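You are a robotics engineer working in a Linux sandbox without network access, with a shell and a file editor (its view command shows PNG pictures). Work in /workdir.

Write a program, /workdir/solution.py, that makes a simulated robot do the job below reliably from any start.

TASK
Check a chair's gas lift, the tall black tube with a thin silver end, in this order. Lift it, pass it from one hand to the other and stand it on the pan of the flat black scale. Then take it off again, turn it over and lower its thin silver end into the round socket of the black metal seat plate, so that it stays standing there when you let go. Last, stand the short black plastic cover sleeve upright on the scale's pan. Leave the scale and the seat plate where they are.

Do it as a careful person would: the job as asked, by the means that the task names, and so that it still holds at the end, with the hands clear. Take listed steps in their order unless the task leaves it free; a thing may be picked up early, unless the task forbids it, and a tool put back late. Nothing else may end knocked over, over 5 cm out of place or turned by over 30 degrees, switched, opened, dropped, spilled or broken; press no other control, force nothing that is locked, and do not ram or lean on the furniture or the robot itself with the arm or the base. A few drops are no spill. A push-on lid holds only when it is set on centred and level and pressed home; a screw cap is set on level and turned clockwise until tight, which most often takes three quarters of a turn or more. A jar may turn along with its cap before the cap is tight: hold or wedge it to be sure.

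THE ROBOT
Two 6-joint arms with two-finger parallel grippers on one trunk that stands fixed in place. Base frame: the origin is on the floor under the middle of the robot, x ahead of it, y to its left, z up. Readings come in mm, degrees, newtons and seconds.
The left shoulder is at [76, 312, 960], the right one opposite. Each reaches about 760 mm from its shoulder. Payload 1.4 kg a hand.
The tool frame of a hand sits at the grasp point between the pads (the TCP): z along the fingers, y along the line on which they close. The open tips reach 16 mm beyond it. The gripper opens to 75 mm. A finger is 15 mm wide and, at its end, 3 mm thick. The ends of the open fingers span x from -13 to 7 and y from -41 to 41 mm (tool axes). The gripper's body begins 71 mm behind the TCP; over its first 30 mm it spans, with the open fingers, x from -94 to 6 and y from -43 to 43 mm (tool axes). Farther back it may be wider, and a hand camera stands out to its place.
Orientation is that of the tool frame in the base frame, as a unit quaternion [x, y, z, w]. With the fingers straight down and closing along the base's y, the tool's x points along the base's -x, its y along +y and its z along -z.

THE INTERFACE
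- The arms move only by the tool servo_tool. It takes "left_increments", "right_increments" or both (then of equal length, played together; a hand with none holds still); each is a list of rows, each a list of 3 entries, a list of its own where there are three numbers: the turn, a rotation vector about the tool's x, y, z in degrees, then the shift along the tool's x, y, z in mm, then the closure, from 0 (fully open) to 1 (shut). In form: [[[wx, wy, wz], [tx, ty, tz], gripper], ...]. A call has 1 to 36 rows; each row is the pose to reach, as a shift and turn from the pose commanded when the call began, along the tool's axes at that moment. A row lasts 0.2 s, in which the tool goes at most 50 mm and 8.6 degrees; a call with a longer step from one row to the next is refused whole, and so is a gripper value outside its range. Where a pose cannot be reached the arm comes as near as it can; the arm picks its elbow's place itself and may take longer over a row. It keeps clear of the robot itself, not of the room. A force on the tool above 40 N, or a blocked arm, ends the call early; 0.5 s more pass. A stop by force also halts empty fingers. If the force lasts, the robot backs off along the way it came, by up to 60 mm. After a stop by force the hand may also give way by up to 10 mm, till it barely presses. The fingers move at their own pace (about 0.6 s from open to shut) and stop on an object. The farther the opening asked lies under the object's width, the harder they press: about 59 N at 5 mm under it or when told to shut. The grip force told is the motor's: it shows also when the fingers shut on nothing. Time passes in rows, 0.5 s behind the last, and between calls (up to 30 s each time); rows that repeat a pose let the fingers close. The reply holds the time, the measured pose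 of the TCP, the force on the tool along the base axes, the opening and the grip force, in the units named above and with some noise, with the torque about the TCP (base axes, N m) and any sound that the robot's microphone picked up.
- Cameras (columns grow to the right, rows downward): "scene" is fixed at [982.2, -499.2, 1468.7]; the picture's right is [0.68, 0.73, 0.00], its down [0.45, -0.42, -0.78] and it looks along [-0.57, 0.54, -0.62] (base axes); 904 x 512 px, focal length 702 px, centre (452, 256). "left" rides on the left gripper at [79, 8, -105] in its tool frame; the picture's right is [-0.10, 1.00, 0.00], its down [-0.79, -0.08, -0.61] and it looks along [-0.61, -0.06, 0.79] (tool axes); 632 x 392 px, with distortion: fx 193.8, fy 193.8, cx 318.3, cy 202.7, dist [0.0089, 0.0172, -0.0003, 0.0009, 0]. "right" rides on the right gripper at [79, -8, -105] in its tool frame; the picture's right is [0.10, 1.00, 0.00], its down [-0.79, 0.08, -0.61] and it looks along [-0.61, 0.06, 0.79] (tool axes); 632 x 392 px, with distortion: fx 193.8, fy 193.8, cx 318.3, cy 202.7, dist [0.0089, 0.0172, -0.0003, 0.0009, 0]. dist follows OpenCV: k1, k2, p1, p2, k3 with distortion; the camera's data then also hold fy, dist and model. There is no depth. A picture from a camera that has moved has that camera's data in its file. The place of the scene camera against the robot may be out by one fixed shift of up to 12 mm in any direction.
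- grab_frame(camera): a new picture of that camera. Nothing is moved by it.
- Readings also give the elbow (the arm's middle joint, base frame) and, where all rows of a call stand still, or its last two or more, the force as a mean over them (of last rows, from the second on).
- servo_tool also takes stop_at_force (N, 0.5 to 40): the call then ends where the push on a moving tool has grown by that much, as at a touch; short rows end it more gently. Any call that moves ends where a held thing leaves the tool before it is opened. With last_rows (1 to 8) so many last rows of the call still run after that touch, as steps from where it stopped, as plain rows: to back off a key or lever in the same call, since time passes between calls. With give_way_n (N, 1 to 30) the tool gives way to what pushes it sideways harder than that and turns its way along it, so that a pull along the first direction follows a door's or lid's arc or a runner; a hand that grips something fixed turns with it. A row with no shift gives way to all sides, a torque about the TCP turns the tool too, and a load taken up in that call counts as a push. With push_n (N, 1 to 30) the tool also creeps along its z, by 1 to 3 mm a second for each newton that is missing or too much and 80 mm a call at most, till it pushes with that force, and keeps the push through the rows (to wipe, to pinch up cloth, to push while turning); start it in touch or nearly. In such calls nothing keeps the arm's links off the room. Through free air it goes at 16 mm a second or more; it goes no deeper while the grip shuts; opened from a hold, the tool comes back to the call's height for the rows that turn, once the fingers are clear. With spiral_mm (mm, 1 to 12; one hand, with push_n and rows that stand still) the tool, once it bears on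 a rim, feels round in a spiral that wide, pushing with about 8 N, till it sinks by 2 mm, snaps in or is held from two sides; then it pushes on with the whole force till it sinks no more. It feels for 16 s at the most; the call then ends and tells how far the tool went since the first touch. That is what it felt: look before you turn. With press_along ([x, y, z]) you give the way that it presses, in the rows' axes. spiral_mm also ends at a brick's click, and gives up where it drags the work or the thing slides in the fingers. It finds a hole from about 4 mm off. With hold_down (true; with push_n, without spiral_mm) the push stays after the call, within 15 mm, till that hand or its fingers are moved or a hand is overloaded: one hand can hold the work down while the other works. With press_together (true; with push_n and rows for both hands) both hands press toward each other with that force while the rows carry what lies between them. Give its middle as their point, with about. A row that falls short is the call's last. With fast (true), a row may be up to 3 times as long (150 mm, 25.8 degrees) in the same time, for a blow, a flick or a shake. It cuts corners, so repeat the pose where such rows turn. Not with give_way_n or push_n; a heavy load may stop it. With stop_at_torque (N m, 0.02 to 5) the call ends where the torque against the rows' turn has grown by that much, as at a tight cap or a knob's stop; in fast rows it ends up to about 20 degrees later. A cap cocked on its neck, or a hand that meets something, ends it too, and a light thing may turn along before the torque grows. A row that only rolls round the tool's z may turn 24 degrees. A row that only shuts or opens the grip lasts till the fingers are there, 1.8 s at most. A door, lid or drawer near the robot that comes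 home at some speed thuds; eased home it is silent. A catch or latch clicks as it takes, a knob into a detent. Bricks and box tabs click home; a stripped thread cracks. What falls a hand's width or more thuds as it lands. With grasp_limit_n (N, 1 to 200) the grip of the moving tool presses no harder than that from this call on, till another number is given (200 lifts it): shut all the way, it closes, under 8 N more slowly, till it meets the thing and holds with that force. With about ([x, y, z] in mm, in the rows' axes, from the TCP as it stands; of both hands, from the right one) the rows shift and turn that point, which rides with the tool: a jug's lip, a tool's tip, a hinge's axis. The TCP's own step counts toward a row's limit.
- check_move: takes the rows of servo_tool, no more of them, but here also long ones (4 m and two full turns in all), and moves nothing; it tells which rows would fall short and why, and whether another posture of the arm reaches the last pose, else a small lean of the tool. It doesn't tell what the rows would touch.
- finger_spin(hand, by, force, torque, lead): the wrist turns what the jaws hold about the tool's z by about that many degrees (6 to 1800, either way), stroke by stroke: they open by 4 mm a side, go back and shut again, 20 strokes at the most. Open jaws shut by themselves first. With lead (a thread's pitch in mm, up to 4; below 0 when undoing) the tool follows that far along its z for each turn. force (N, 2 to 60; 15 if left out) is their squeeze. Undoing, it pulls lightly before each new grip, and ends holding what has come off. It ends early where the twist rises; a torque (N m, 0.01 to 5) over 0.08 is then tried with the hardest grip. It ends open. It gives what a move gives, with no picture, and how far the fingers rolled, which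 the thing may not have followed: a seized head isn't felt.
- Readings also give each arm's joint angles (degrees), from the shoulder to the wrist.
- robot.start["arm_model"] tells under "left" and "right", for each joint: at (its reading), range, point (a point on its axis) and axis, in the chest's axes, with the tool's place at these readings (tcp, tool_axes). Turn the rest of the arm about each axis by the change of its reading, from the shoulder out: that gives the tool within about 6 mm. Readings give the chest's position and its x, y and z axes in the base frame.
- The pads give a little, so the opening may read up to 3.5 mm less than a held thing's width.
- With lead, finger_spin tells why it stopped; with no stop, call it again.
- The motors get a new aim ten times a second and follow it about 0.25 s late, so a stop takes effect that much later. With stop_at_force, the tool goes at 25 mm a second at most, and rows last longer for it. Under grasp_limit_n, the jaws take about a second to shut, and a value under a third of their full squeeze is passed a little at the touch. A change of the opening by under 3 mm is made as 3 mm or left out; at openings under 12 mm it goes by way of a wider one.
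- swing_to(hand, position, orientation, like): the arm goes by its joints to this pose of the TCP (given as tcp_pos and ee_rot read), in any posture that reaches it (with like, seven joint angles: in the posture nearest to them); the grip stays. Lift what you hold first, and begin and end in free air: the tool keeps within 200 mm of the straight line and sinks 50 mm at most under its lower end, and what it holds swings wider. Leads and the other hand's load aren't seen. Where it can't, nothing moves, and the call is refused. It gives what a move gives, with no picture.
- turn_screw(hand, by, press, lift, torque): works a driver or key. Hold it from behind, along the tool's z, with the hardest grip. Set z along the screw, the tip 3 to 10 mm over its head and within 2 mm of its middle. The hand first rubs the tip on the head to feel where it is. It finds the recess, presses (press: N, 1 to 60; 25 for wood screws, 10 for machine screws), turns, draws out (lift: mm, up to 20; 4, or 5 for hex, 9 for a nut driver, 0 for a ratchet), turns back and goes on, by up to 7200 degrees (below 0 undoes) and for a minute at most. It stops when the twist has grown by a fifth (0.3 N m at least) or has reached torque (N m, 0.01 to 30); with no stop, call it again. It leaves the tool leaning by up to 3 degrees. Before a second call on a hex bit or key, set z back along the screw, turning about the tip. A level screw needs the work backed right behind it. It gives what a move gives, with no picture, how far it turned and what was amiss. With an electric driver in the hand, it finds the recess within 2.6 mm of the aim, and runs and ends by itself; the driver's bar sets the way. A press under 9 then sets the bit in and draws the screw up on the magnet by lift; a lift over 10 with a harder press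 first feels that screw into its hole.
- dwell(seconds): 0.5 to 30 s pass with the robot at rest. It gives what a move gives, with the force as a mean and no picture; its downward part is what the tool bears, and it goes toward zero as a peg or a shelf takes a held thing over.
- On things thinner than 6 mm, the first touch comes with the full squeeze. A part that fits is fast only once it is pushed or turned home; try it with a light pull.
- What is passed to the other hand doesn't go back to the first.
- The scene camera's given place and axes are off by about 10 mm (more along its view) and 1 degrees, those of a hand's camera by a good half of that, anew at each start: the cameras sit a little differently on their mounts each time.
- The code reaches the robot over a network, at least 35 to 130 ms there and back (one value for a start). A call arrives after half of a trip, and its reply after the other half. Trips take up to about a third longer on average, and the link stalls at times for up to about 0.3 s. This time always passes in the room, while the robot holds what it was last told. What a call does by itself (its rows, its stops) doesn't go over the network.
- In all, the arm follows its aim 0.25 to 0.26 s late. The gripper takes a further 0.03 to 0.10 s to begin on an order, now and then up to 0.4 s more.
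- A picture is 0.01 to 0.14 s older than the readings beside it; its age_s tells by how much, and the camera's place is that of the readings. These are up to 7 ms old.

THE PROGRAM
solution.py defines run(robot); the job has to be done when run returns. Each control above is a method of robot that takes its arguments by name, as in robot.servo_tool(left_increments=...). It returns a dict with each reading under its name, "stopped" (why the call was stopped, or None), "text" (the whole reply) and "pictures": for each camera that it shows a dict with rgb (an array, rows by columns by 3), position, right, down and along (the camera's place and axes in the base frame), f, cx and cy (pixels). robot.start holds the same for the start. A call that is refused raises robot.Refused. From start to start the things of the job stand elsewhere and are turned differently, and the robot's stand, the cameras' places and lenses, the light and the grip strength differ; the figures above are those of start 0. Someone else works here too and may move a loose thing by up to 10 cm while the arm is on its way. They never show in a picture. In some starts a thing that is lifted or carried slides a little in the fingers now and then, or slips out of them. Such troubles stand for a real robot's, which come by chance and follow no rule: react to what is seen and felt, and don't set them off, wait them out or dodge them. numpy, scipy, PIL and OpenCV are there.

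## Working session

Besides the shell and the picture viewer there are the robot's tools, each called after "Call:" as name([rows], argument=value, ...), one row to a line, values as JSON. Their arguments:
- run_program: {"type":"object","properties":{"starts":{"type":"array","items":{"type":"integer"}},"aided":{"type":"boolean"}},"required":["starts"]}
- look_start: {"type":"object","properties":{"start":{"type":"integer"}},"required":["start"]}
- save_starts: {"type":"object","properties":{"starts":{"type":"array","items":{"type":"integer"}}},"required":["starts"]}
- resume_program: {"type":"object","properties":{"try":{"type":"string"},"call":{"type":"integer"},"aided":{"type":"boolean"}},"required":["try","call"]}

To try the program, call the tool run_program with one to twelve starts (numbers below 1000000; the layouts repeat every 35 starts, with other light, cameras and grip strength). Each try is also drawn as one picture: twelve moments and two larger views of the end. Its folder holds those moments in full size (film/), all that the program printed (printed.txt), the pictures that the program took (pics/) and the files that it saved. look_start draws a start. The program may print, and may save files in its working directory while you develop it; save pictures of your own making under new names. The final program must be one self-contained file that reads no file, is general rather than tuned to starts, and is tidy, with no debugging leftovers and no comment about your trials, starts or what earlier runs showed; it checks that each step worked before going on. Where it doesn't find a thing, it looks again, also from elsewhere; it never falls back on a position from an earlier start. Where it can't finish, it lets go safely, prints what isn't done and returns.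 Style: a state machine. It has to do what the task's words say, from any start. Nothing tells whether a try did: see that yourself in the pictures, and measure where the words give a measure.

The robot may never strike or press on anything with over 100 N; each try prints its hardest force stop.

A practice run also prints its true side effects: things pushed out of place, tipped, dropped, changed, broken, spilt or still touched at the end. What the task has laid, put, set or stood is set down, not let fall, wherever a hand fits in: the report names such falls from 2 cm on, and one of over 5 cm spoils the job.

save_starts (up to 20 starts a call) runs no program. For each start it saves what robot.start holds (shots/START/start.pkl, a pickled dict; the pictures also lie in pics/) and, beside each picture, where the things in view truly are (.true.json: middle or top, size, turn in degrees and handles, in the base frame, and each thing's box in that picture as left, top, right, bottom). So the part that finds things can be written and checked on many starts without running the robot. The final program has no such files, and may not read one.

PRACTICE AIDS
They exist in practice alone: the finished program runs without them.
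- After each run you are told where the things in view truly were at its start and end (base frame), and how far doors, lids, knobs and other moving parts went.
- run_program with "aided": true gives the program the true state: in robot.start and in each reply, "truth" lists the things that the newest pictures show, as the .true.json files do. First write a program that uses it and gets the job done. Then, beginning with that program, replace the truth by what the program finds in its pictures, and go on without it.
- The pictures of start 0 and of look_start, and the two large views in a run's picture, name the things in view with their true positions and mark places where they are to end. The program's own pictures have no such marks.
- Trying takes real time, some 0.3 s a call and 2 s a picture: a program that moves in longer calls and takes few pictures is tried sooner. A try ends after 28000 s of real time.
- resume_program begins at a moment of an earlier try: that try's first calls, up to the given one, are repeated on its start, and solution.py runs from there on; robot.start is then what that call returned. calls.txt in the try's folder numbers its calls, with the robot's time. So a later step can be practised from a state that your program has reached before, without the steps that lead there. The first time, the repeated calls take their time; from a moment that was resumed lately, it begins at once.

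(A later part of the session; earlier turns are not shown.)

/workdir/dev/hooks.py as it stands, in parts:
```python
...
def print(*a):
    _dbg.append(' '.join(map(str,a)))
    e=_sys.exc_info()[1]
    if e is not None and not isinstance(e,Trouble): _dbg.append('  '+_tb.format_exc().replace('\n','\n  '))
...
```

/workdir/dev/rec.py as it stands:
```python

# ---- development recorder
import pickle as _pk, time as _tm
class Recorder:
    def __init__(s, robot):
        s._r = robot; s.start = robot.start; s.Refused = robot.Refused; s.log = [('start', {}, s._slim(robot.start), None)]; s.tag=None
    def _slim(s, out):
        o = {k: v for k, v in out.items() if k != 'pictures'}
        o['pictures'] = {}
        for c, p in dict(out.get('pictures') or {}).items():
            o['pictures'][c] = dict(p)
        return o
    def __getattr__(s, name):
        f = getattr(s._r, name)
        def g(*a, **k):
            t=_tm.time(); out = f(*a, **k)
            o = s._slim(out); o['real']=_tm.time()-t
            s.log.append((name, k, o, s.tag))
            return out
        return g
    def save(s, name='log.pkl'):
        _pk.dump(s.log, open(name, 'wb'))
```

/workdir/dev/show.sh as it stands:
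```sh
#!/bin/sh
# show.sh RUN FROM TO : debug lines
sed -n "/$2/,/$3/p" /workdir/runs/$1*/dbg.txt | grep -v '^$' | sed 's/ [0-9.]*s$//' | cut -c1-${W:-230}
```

```bash
cd /workdir; for s in 55 57 58 59 60 61 63; do echo -n "$s: "; grep STATE runs/024_start$s/dbg.txt | awk '{printf "%s:%s ",$2,$3}' | cut -c1-420; echo; done; W=190 sh dev/show.sh 024_start58 'STATE survey' 'STATE recover' | head -40
```

```text
55: survey:0 chart:5 take_lift:11 pass_over:29 weigh:52 take_lift:68 lay_down:82 take_lift:99 insert:114 unseat:139 fetch_cover:154 insert:154 take_cover:179 stand_cover:201 inspect:216 

57: survey:0 chart:5 take_lift:11 pass_over:29 weigh:52 take_lift:68 lay_down:82 take_lift:97 insert:112 unseat:145 fetch_cover:160 insert:160 take_cover:189 stand_cover:207 inspect:222 

58: survey:0 search:7 chart:13 take_lift:19 recover:19 take_lift:23 recover:23 take_lift:27 recover:27 take_lift:31 recover:31 take_lift:35 recover:35 take_lift:39 recover:39 take_lift:43 recover:43 take_lift:47 recover:47 take_lift:51 recover:51 take_lift:55 recover:55 take_lift:59 recover:59 take_lift:63 recover:63 take_lift:67 recover:67 take_lift:71 recover:71 take_lift:75 give_up:75 

59: survey:0 chart:7 take_lift:13 pass_over:31 weigh:53 take_lift:69 recover:80 lay_down:85 recover:103 take_lift:107 insert:127 unseat:165 recover:181 fetch_cover:187 insert:187 take_cover:224 stand_cover:244 inspect:259 

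60: survey:0 chart:7 take_lift:13 pass_over:31 weigh:54 take_lift:70 lay_down:84 take_lift:99 insert:114 unseat:140 fetch_cover:156 insert:156 take_cover:185 stand_cover:203 inspect:217 

61: survey:0 chart:5 take_lift:11 pass_over:29 weigh:51 take_lift:67 lay_down:80 take_lift:96 insert:117 unseat:285 fetch_cover:301 insert:301 take_cover:493 stand_cover:511 inspect:526 

63: survey:0 search:7 chart:23 take_lift:28 pass_over:46 weigh:69 take_lift:85 lay_down:99 take_lift:115 insert:130 unseat:160 fetch_cover:176 insert:176 take_cover:207 recover:214 take_cover:218 stand_cover:233 inspect:248 

STATE survey 0 t 0.0
  find seat plate 0.86 [572.2 -301.8 715.0][0.0 0.0 1.0]
  find scale 0.8 [491.0 -28.9 715.0][0.0 0.0 1.0]
  find gas lift 0.36 [817.0 -767.6 715.0][0.0 0.0 1.0]
  find cover sleeve 0.7 [759.1 2.4 715.0][0.0 0.0 1.0]
  L2 s se:95 sc:97 co:98
  mount left 0.93 [0.2 4.2 -16.5 -0.2 0.0 -0.1]
  mount right 0.83 [-1.7 -1.9 5.8 0.9 0.0 -0.4]
  3 go r 1 [-20, -5, -10, 40, 0, 0] [-0.8 0.1 2.1][-0.1 -0.3 -0.3]
  mount right 0.97 [-1.5 -2.1 5.8 0.8 -0.1 -0.5]
  L7 slr se:94/88/- sc:96/91/- co:97/-/-
STATE search 7 t 10.4
  L10 slr se:94/88/- sc:96/91/- co:97/-/-
  find gas lift 0.38 [485.2 108.5 715.0][0.0 0.0 1.0]
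  find gas lift 0.4 [684.8 -219.7 732.4][-0.6 -0.8 0.0]
  find gas lift 0.6 [483.3 110.2 715.0][0.0 0.0 1.0]
  find gas lift 0.65 [553.4 -168.9 740.4][-0.5 -0.9 -0.0]
  find gas lift 0.38 [949.9 -719.2 715.0][0.0 0.0 1.0]
  find gas lift 0.29 [1086.3 -780.7 739.8][-0.9 0.4 0.0]
  L13 slr se:94/84/- sc:96/91/- co:97/-/- ga:59/87/- | [490.5 -295.6 732.4] t90.2 err [6.5 -403.6 -127.6] 0
STATE chart 13 t 10.4
  14 go r 1 [12, 8, -10, 85, 0, 0] [-0.2 0.1 -3.5][0.1 0.6 0.2]
  L16 sr se:94/94 sc:96/97 co:97/98 ga:64/70 | [491.4 -295.9 732.1] t90.2 err [7.4 -403.9 -127.9] 0
  17 go r 1 [-24, 12, -12, 85, 0, 0] [-1.4 1.4 1.4][0.0 0.5 -0.1]
  L19 sr se:94/88 sc:96/95 co:98/99 ga:64/47 | [492.2 -296.6 731.4] t90.3 err [8.2 -404.6 -128.6] 0
STATE take_lift 19 t 28.6
  hold left -inf None
  hold right -inf None
  hold left -inf None
  hold right -inf None
Trouble in take_lift: no hand reaches the gas lift
STATE recover 19 t 28.6
```

```bash
cd /workdir; ls runs/024_start58 runs/024_start58/pics | head -40; python3 - <<'E'
import cv2,numpy as np
a=cv2.imread('/workdir/runs/024_start58/v013.jpg'); print(a.shape)
b=cv2.imread('/workdir/runs/024_start58/v010.jpg')
cv2.imwrite('/tmp/a.png',np.vstack([a[:,:1536],b[:,:1536]]))
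E
```

```text
runs/024_start58:
bare.png
calls.txt
dbg.txt
film
film.png
log.pkl
pics
printed.txt
solution.py
v002.jpg
v007.jpg
v010.jpg
v013.jpg
v016.jpg
v019.jpg
v023.jpg
v027.jpg
v031.jpg
v035.jpg
v039.jpg
v043.jpg
v047.jpg
v051.jpg
v055.jpg
v059.jpg
v063.jpg
v067.jpg
v071.jpg
v075.jpg

runs/024_start58/pics:
000_left.json
000_left.png
000_right.json
000_right.png
000_scene.json
000_scene.png
001_scene.json
001_scene.png
(512, 2168, 3)
```

View /tmp/a.png

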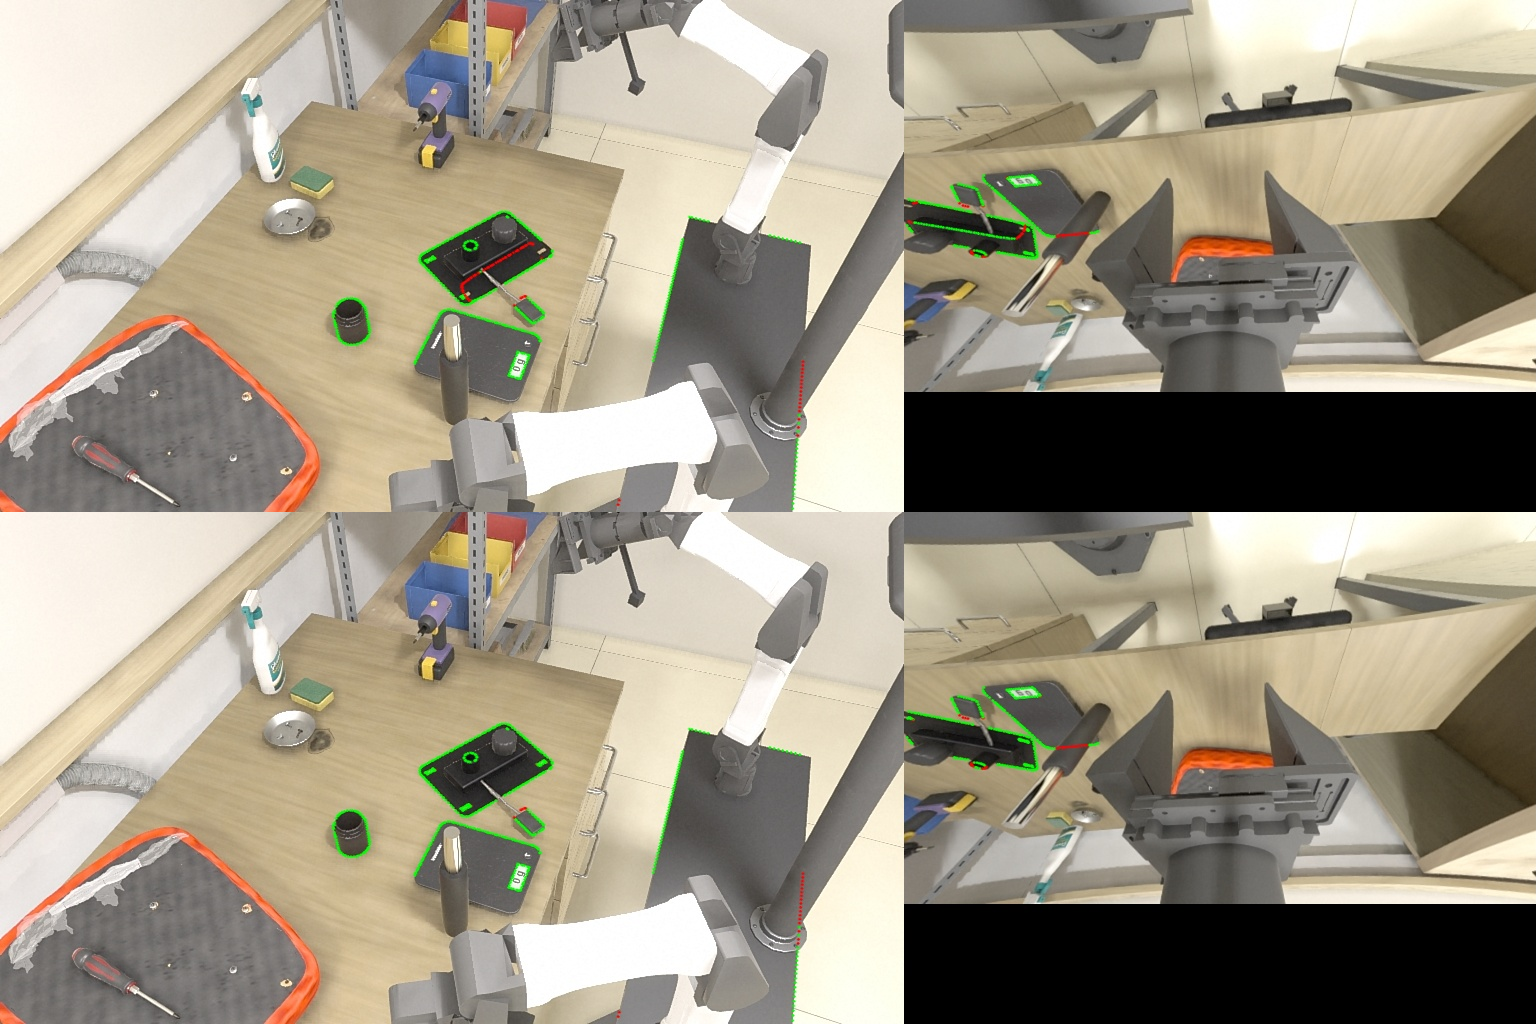

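```bash
cd /workdir; W=175 sh dev/show.sh 024_start59 'STATE take_lift 69' 'STATE insert 127' | grep -v ' line \| go '; echo; W=185 sh dev/show.sh 024_start59 'STATE unseat' 'STATE fetch'
```

```text
STATE take_lift 69 t 126.7
  hold right -0.2 [-2.0 0.0 128.0] dip 18
  L71 sr se:98/- sc:97/- ga:93/80 co:99/91 | [461.3 -0.3 878.0] t0.0 err [0.3 -0.3 0.0] 0
  L74 sr se:99/- sc:96/96 ga:90/77 co:99/91 | [461.3 -0.3 878.0] t0.0 err [0.3 -0.3 0.0] 0
  L77 sr se:99/- sc:96/- ga:90/78 co:99/89 | [461.4 -0.4 878.0] t0.0 err [0.4 -0.4 0.0] 0
  78 grip r 1.0 49.2
Trouble in take_lift: stopped in row 6 (right hand): the held thing left the tool; the commanded pose is now the measured one
STATE recover 80 t 141.1
  L85 slr se:99/-/- sc:92/-/- ga:3/-/17 co:99/-/- | [483.3 12.7 1018.9] t19.5 err [26.3 13.7 139.9] 1 s129 dip19 dep-1
STATE lay_down 85 t 145.5
  reconsidered
  L89 sr se:98/92 sc:84/- ga:54/48 co:99/- | [385.3 -234.3 825.3] t71.5 err [-4.7 -78.3 26.3] 72 s163 dip39 dep30
  L91 sr se:98/92 sc:84/- ga:58/49 co:99/- | [385.7 -227.8 822.8] t71.7 err [-4.3 -71.8 23.8] 72 s170 dip39 dep30
  L94 sr se:98/97 sc:86/- ga:51/58 co:99/- | [376.5 -264.8 772.6] t85.5 err [-2.5 -68.8 5.6] 85 s172 dip50 dep26
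  reconsidered
  L98 sr se:98/8 sc:89/- ga:28/59 co:99/- | [371.2 -254.9 746.9] t75.2 err [-10.8 -46.9 -26.1] 83 s191 dip59 dep24
  100 grip r 0.0 74.5
  find seat plate 0.72 [536.3 -309.5 715.0][0.0 0.0 1.0]
  L103 sr se:98/56 sc:91/3 ga:71/16 co:99/54 | [381.0 -242.9 739.8] t90.0 err [-3.0 -13.9 -3.2] 95
Trouble in lay_down: the seat plate has been moved
STATE recover 103 t 190.7
  L107 slr se:98/-/56 sc:91/-/3 ga:71/-/17 co:99/-/52 | [381.0 -242.5 739.8] t90.0 err [-3.0 -13.5 -3.2] 95
STATE take_lift 107 t 194.0
  hold right -1.3 [-2.0 -0.0 112.0] dip -18
  L111 sr se:98/97 sc:91/- ga:74/18 co:99/92 | [381.2 -242.5 739.8] t90.0 err [-2.8 -13.5 -3.2] 95
  L114 sr se:98/96 sc:96/- ga:79/12 co:99/95 | [381.3 -242.6 739.8] t90.0 err [-2.7 -13.6 -3.2] 95
  L116 sr se:98/97 sc:96/- ga:45/71 co:99/96 | [383.1 -227.4 739.8] t90.0 err [-0.9 1.6 -3.2] 95
  L119 sr se:98/95 sc:95/- ga:45/66 co:99/97 | [383.1 -227.3 739.9] t90.0 err [-0.9 1.7 -3.1] 95
  L122 sr se:98/94 sc:94/- ga:55/61 co:99/- | [383.2 -227.3 740.1] t90.2 err [-0.8 1.7 -2.9] 95
  123 grip r 1.0 49.2
  L127 sr se:98/95 sc:93/- ga:77/71 co:99/95 | [385.5 -230.0 790.1] t93.5 err [-0.5 -2.0 -0.9] 95 s109 dip-21 dep-3
STATE insert 127 t 230.3

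STATE unseat 165 t 305.8
  hold right -11.2 [-2.0 -0.0 112.0] dip -18
  167 go l 1 [42, -15, 0, 85, 0, 0] [-1.1 -2.0 -1.2][-0.4 0.1 0.1]
  168 go r 1 [-5, -8, 58, -36, -2, -1] [1.1 0.8 1.7][0.4 -0.4 0.0]
  L170 sr se:98/- sc:96/- ga:91/77 co:99/83 | [534.5 -355.0 891.0] t179.5 err [0.5 -1.0 2.0] 180 tip [0.3 -0.2 31.0]
  171 line r [0.3 0.5 0.1][0.3 -0.2 -0.2]
  L173 sr se:98/- sc:96/- ga:88/78 co:99/- | [534.3 -355.0 891.0] t179.6 err [0.3 -1.0 2.0] 180 tip [0.5 -0.2 31.0]
  174 line r [-0.4 0.6 0.6][-0.0 0.0 0.1]
  L176 sr se:98/- sc:96/- ga:87/70 co:99/- | [533.9 -354.8 891.0] t179.9 err [-0.1 -0.8 2.0] 180 tip [0.7 -0.3 31.0]
  177 grip r 1.0 49.2
  179 line r [-2.4 0.1 -5.2][0.4 1.2 0.0] tip [-2.5 1.1 80.0]
  find seat plate 0.88 [531.1 -309.4 715.0][0.0 0.0 1.0]
  L181 sr se:98/- sc:96/- ga:77/70 co:99/- | [534.6 -356.2 938.0] t177.1 err [2.6 -2.2 5.0] 178 s110 dip-22 dep-0 tip [14.8 -2.4 78.2]
Trouble in unseat: the seat plate has been moved
STATE recover 181 t 336.0
  184 line r [-0.2 -0.4 2.0][-0.1 -0.2 -0.0] tip [14.9 -2.8 129.8]
  L187 slr se:98/-/- sc:95/-/- ga:71/-/85 co:99/-/- | [534.9 -356.8 990.1] t176.6 err [3.9 -1.8 5.1] 178 s110 dip-22 dep1 tip [16.2 -3.6 130.4]
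STATE fetch_cover 187 t 345.5
```

```bash
cd /workdir; W=200 sh dev/show.sh 024_start61 'STATE insert 117' 'STATE unseat' | sed 's/ sc:[^ ]* / /; s/ co:[^ ]* / /; s/ dip.*tip/ tip/' | cut -c1-150
```

```text
STATE insert 117 t 195.5
  119 go r 3 [-18, -25, 54, -1, 37, -14] [0.3 -1.7 2.3][-0.2 -0.5 -0.3]
  121 go l 1 [-33, 41, -34, 52, -58, 55] [1.6 0.2 -1.7][-0.1 -0.2 0.4]
  L124 srl se:91/-/84 ga:66/80/93 | [394.8 -310.0 976.2] t178.3 err [-1.2 3.0 -0.8] 178 s113 tip [9.0 5.1 116.3]
  L129 slr se:91/86/- ga:40/92/87 | [388.8 -311.4 925.9] t179.9 err [-0.2 2.6 -0.1] 180 s113 tip [0.2 0.5 66.0]
  L133 slr se:90/87/- ga:46/92/88 | [388.4 -312.2 927.7] t179.8 err [-0.6 1.8 -0.3] 180 s113 tip [-0.2 -0.7 67.7]
  L138 slr se:91/87/- ga:47/93/87 | [389.0 -312.5 928.4] t179.8 err [0.0 2.5 0.4] 180 s113 tip [0.5 -1.0 68.4]
  L142 slr se:91/88/- ga:64/93/81 | [395.2 -311.8 922.1] t178.1 err [0.2 3.2 0.1] 178 s114 tip [10.8 -1.2 62.2]
  L146 slr se:91/87/- ga:56/92/84 | [387.1 -312.6 926.7] t179.8 err [0.1 2.4 -0.3] 180 s114 tip [-1.4 -0.4 66.7]
  L151 slr se:90/91/- ga:43/92/82 | [387.8 -311.3 926.7] t179.8 err [-0.2 2.7 -0.3] 180 s114 tip [-1.3 1.2 66.7]
  L155 slr se:91/92/- ga:47/93/78 | [393.9 -311.5 922.1] t178.2 err [-0.1 3.5 0.1] 178 s114 tip [9.4 -0.4 62.1]
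  L159 slr se:90/92/- ga:50/93/83 | [387.2 -313.2 925.8] t179.8 err [0.2 2.8 -0.2] 180 s114 tip [-2.3 -1.1 65.8]
  L163 slr se:90/91/- ga:44/93/85 | [388.5 -312.4 927.8] t179.9 err [-0.5 2.6 -0.2] 180 s114 tip [-0.3 -0.5 67.8]
  L167 slr se:90/92/- ga:45/93/76 | [391.8 -310.0 922.0] t179.3 err [-0.2 4.0 0.0] 179 s114 tip [1.2 1.7 62.0]
  L171 slr se:90/91/- ga:35/93/79 | [389.0 -311.1 926.4] t179.8 err [-0.0 2.9 0.4] 179 s114 tip [-0.3 0.7 66.4]
  L175 slr se:90/88/- ga:73/94/86 | [392.1 -308.8 921.9] t179.4 err [0.1 3.2 -0.1] 179 s114 tip [2.0 2.4 61.9]
  L179 slr se:90/89/- ga:47/95/82 | [387.1 -312.7 927.9] t179.6 err [0.1 3.3 -0.1] 179 s114 tip [-2.5 0.3 67.9]
  L183 slr se:91/89/- ga:40/95/82 | [392.7 -313.5 922.1] t178.3 err [-0.3 3.5 0.1] 179 s114 tip [7.8 -2.7 62.2]
  L187 slr se:90/89/- ga:52/95/86 | [389.3 -313.2 926.1] t180.0 err [-0.7 2.8 0.1] 180 s114 tip [0.5 -1.2 66.1]
  L191 slr se:90/87/- ga:41/95/84 | [394.7 -313.2 921.7] t178.2 err [-0.3 3.8 -0.3] 178 s114 tip [9.6 -3.2 61.8]
  L195 slr se:90/89/- ga:45/95/86 | [387.0 -311.4 926.4] t179.6 err [0.0 3.6 -0.6] 179 s113 tip [-3.0 0.7 66.4]
  L199 slr se:91/88/- ga:37/95/87 | [388.0 -309.8 925.9] t179.9 err [0.0 3.2 -0.1] 180 s113 tip [-0.9 2.0 65.9]
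  L203 slr se:91/88/- ga:64/94/88 | [393.1 -309.6 921.7] t177.9 err [0.1 3.4 -0.3] 178 s113 tip [8.8 0.6 61.8]
  L207 slr se:90/87/- ga:46/94/89 | [387.3 -314.4 926.9] t179.8 err [-0.7 3.6 -0.1] 180 s113 tip [-2.0 -2.3 66.9]
  L211 slr se:90/88/- ga:49/95/89 | [387.1 -313.0 926.3] t179.6 err [0.1 3.0 -0.7] 180 s113 tip [-2.4 -0.1 66.3]
  L215 slr se:90/89/- ga:56/95/90 | [388.2 -314.6 927.4] t179.9 err [-0.8 3.4 -0.6] 180 s113 tip [-0.6 -2.8 67.4]
  L219 slr se:90/89/- ga:53/95/88 | [387.6 -313.9 928.4] t180.0 err [-0.4 3.1 -0.6] 180 s113 tip [-1.4 -1.7 68.4]
  L223 slr se:90/87/- ga:49/94/88 | [392.2 -314.5 921.8] t178.0 err [0.2 3.5 -0.2] 178 s113 tip [7.8 -4.2 61.9]
  L227 slr se:90/87/- ga:40/94/89 | [389.8 -312.1 927.0] t180.0 err [-0.2 2.9 -0.0] 180 s113 tip [0.7 0.1 67.0]
  L231 slr se:91/89/- ga:40/94/89 | [389.8 -310.6 926.2] t180.0 err [-0.2 3.4 -0.8] 180 s113 tip [0.7 1.6 66.2]
  L235 slr se:90/89/- ga:38/93/89 | [389.8 -311.3 926.2] t179.9 err [-0.2 2.7 -0.8] 180 s113 tip [0.4 0.9 66.2]
  L239 slr se:90/89/- ga:38/93/88 | [390.5 -311.7 926.1] t179.9 err [-0.5 3.3 0.1] 180 s113 tip [1.0 0.4 66.1]
  L243 slr se:90/88/- ga:75/92/86 | [393.6 -310.6 921.8] t179.1 err [-0.4 2.4 -0.2] 179 s113 tip [3.8 -0.5 61.8]
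  L247 slr se:90/88/- ga:52/93/84 | [386.3 -311.5 927.4] t179.7 err [-0.7 2.5 0.4] 179 s113 tip [-3.5 0.3 67.4]
  L251 slr se:90/88/- ga:62/93/86 | [385.9 -311.1 927.0] t179.8 err [-0.1 2.9 0.0] 180 s113 tip [-2.7 0.7 67.0]
  L255 slr se:90/91/- ga:42/93/86 | [390.9 -311.2 921.9] t178.1 err [-0.1 2.8 -0.1] 178 s113 tip [6.5 -0.6 61.9]
  L259 slr se:90/90/- ga:45/91/84 | [389.3 -313.9 927.5] t179.8 err [-0.7 3.1 -0.5] 180 s113 tip [0.2 -1.1 67.5]
  L263 slr se:90/88/- ga:49/90/85 | [389.6 -314.4 927.0] t179.6 err [-0.4 3.6 -0.0] 180 s113 tip [-0.1 -1.4 67.0]
  L267 slr se:91/88/- ga:43/89/83 | [394.1 -315.0 921.9] t178.3 err [0.1 3.0 -0.1] 178 s113 tip [9.0 -4.1 62.0]
  L271 slr se:91/87/- ga:36/92/84 | [389.1 -309.7 926.5] t179.8 err [0.1 3.3 -0.5] 180 s113 tip [-0.4 2.7 66.5]
  L275 slr se:90/89/- ga:30/91/87 | [390.4 -309.0 911.2] t179.6 err [0.4 4.0 -0.8] 180 s113 tip [0.5 2.8 51.2]
  276 line r [0.3 1.8 2.8][0.1 -0.6 0.7] tip [2.2 2.2 30.9]
  L281 slr se:91/87/- ga:28/87/87 | [389.5 -307.9 890.2] t179.6 err [0.5 4.1 0.2] 180 s113 tip [1.0 3.4 30.2]
  282 grip r 0.0 75.0
  283 line r [0.1 -1.0 -0.3][-0.4 0.1 -0.1]
  L285 sr se:91/- ga:44/90 | [387.8 -309.9 891.0] t179.2 err [-1.2 2.1 1.0] 180 tip [0.8 1.2 31.0]
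STATE unseat 285 t 477.1
```

```bash
cd /workdir; ls; wc -l src/*.py; cat dev/mk.sh; ls runs | tail -20
```

```text
__pycache__
dev
pics
runs
shots
solution.py
src
src_old
src_v2
src_w6
start0
   173 src/a_geom.py
   194 src/b_shapes.py
   312 src/c_vision.py
   250 src/d_arm.py
   325 src/e_world.py
   183 src/f_plan.py
   210 src/g_hands.py
   422 src/h_job.py
  2069 total
cd /workdir; (cat src/[a-h]_*.py dev/rec.py; sed -n '/^def draw/,$p' dev/shapes0.py; cat dev/hooks.py "$@") > solution.py; python3 -m py_compile solution.py
020_start49
020_start51
020_start53
020_start54
021_start40
022_start44
022_start46
022_start70
022_start89
023_start46
023_start48
023_start70
023_start89
024_start55
024_start57
024_start58
024_start59
024_start60
024_start61
024_start63
```

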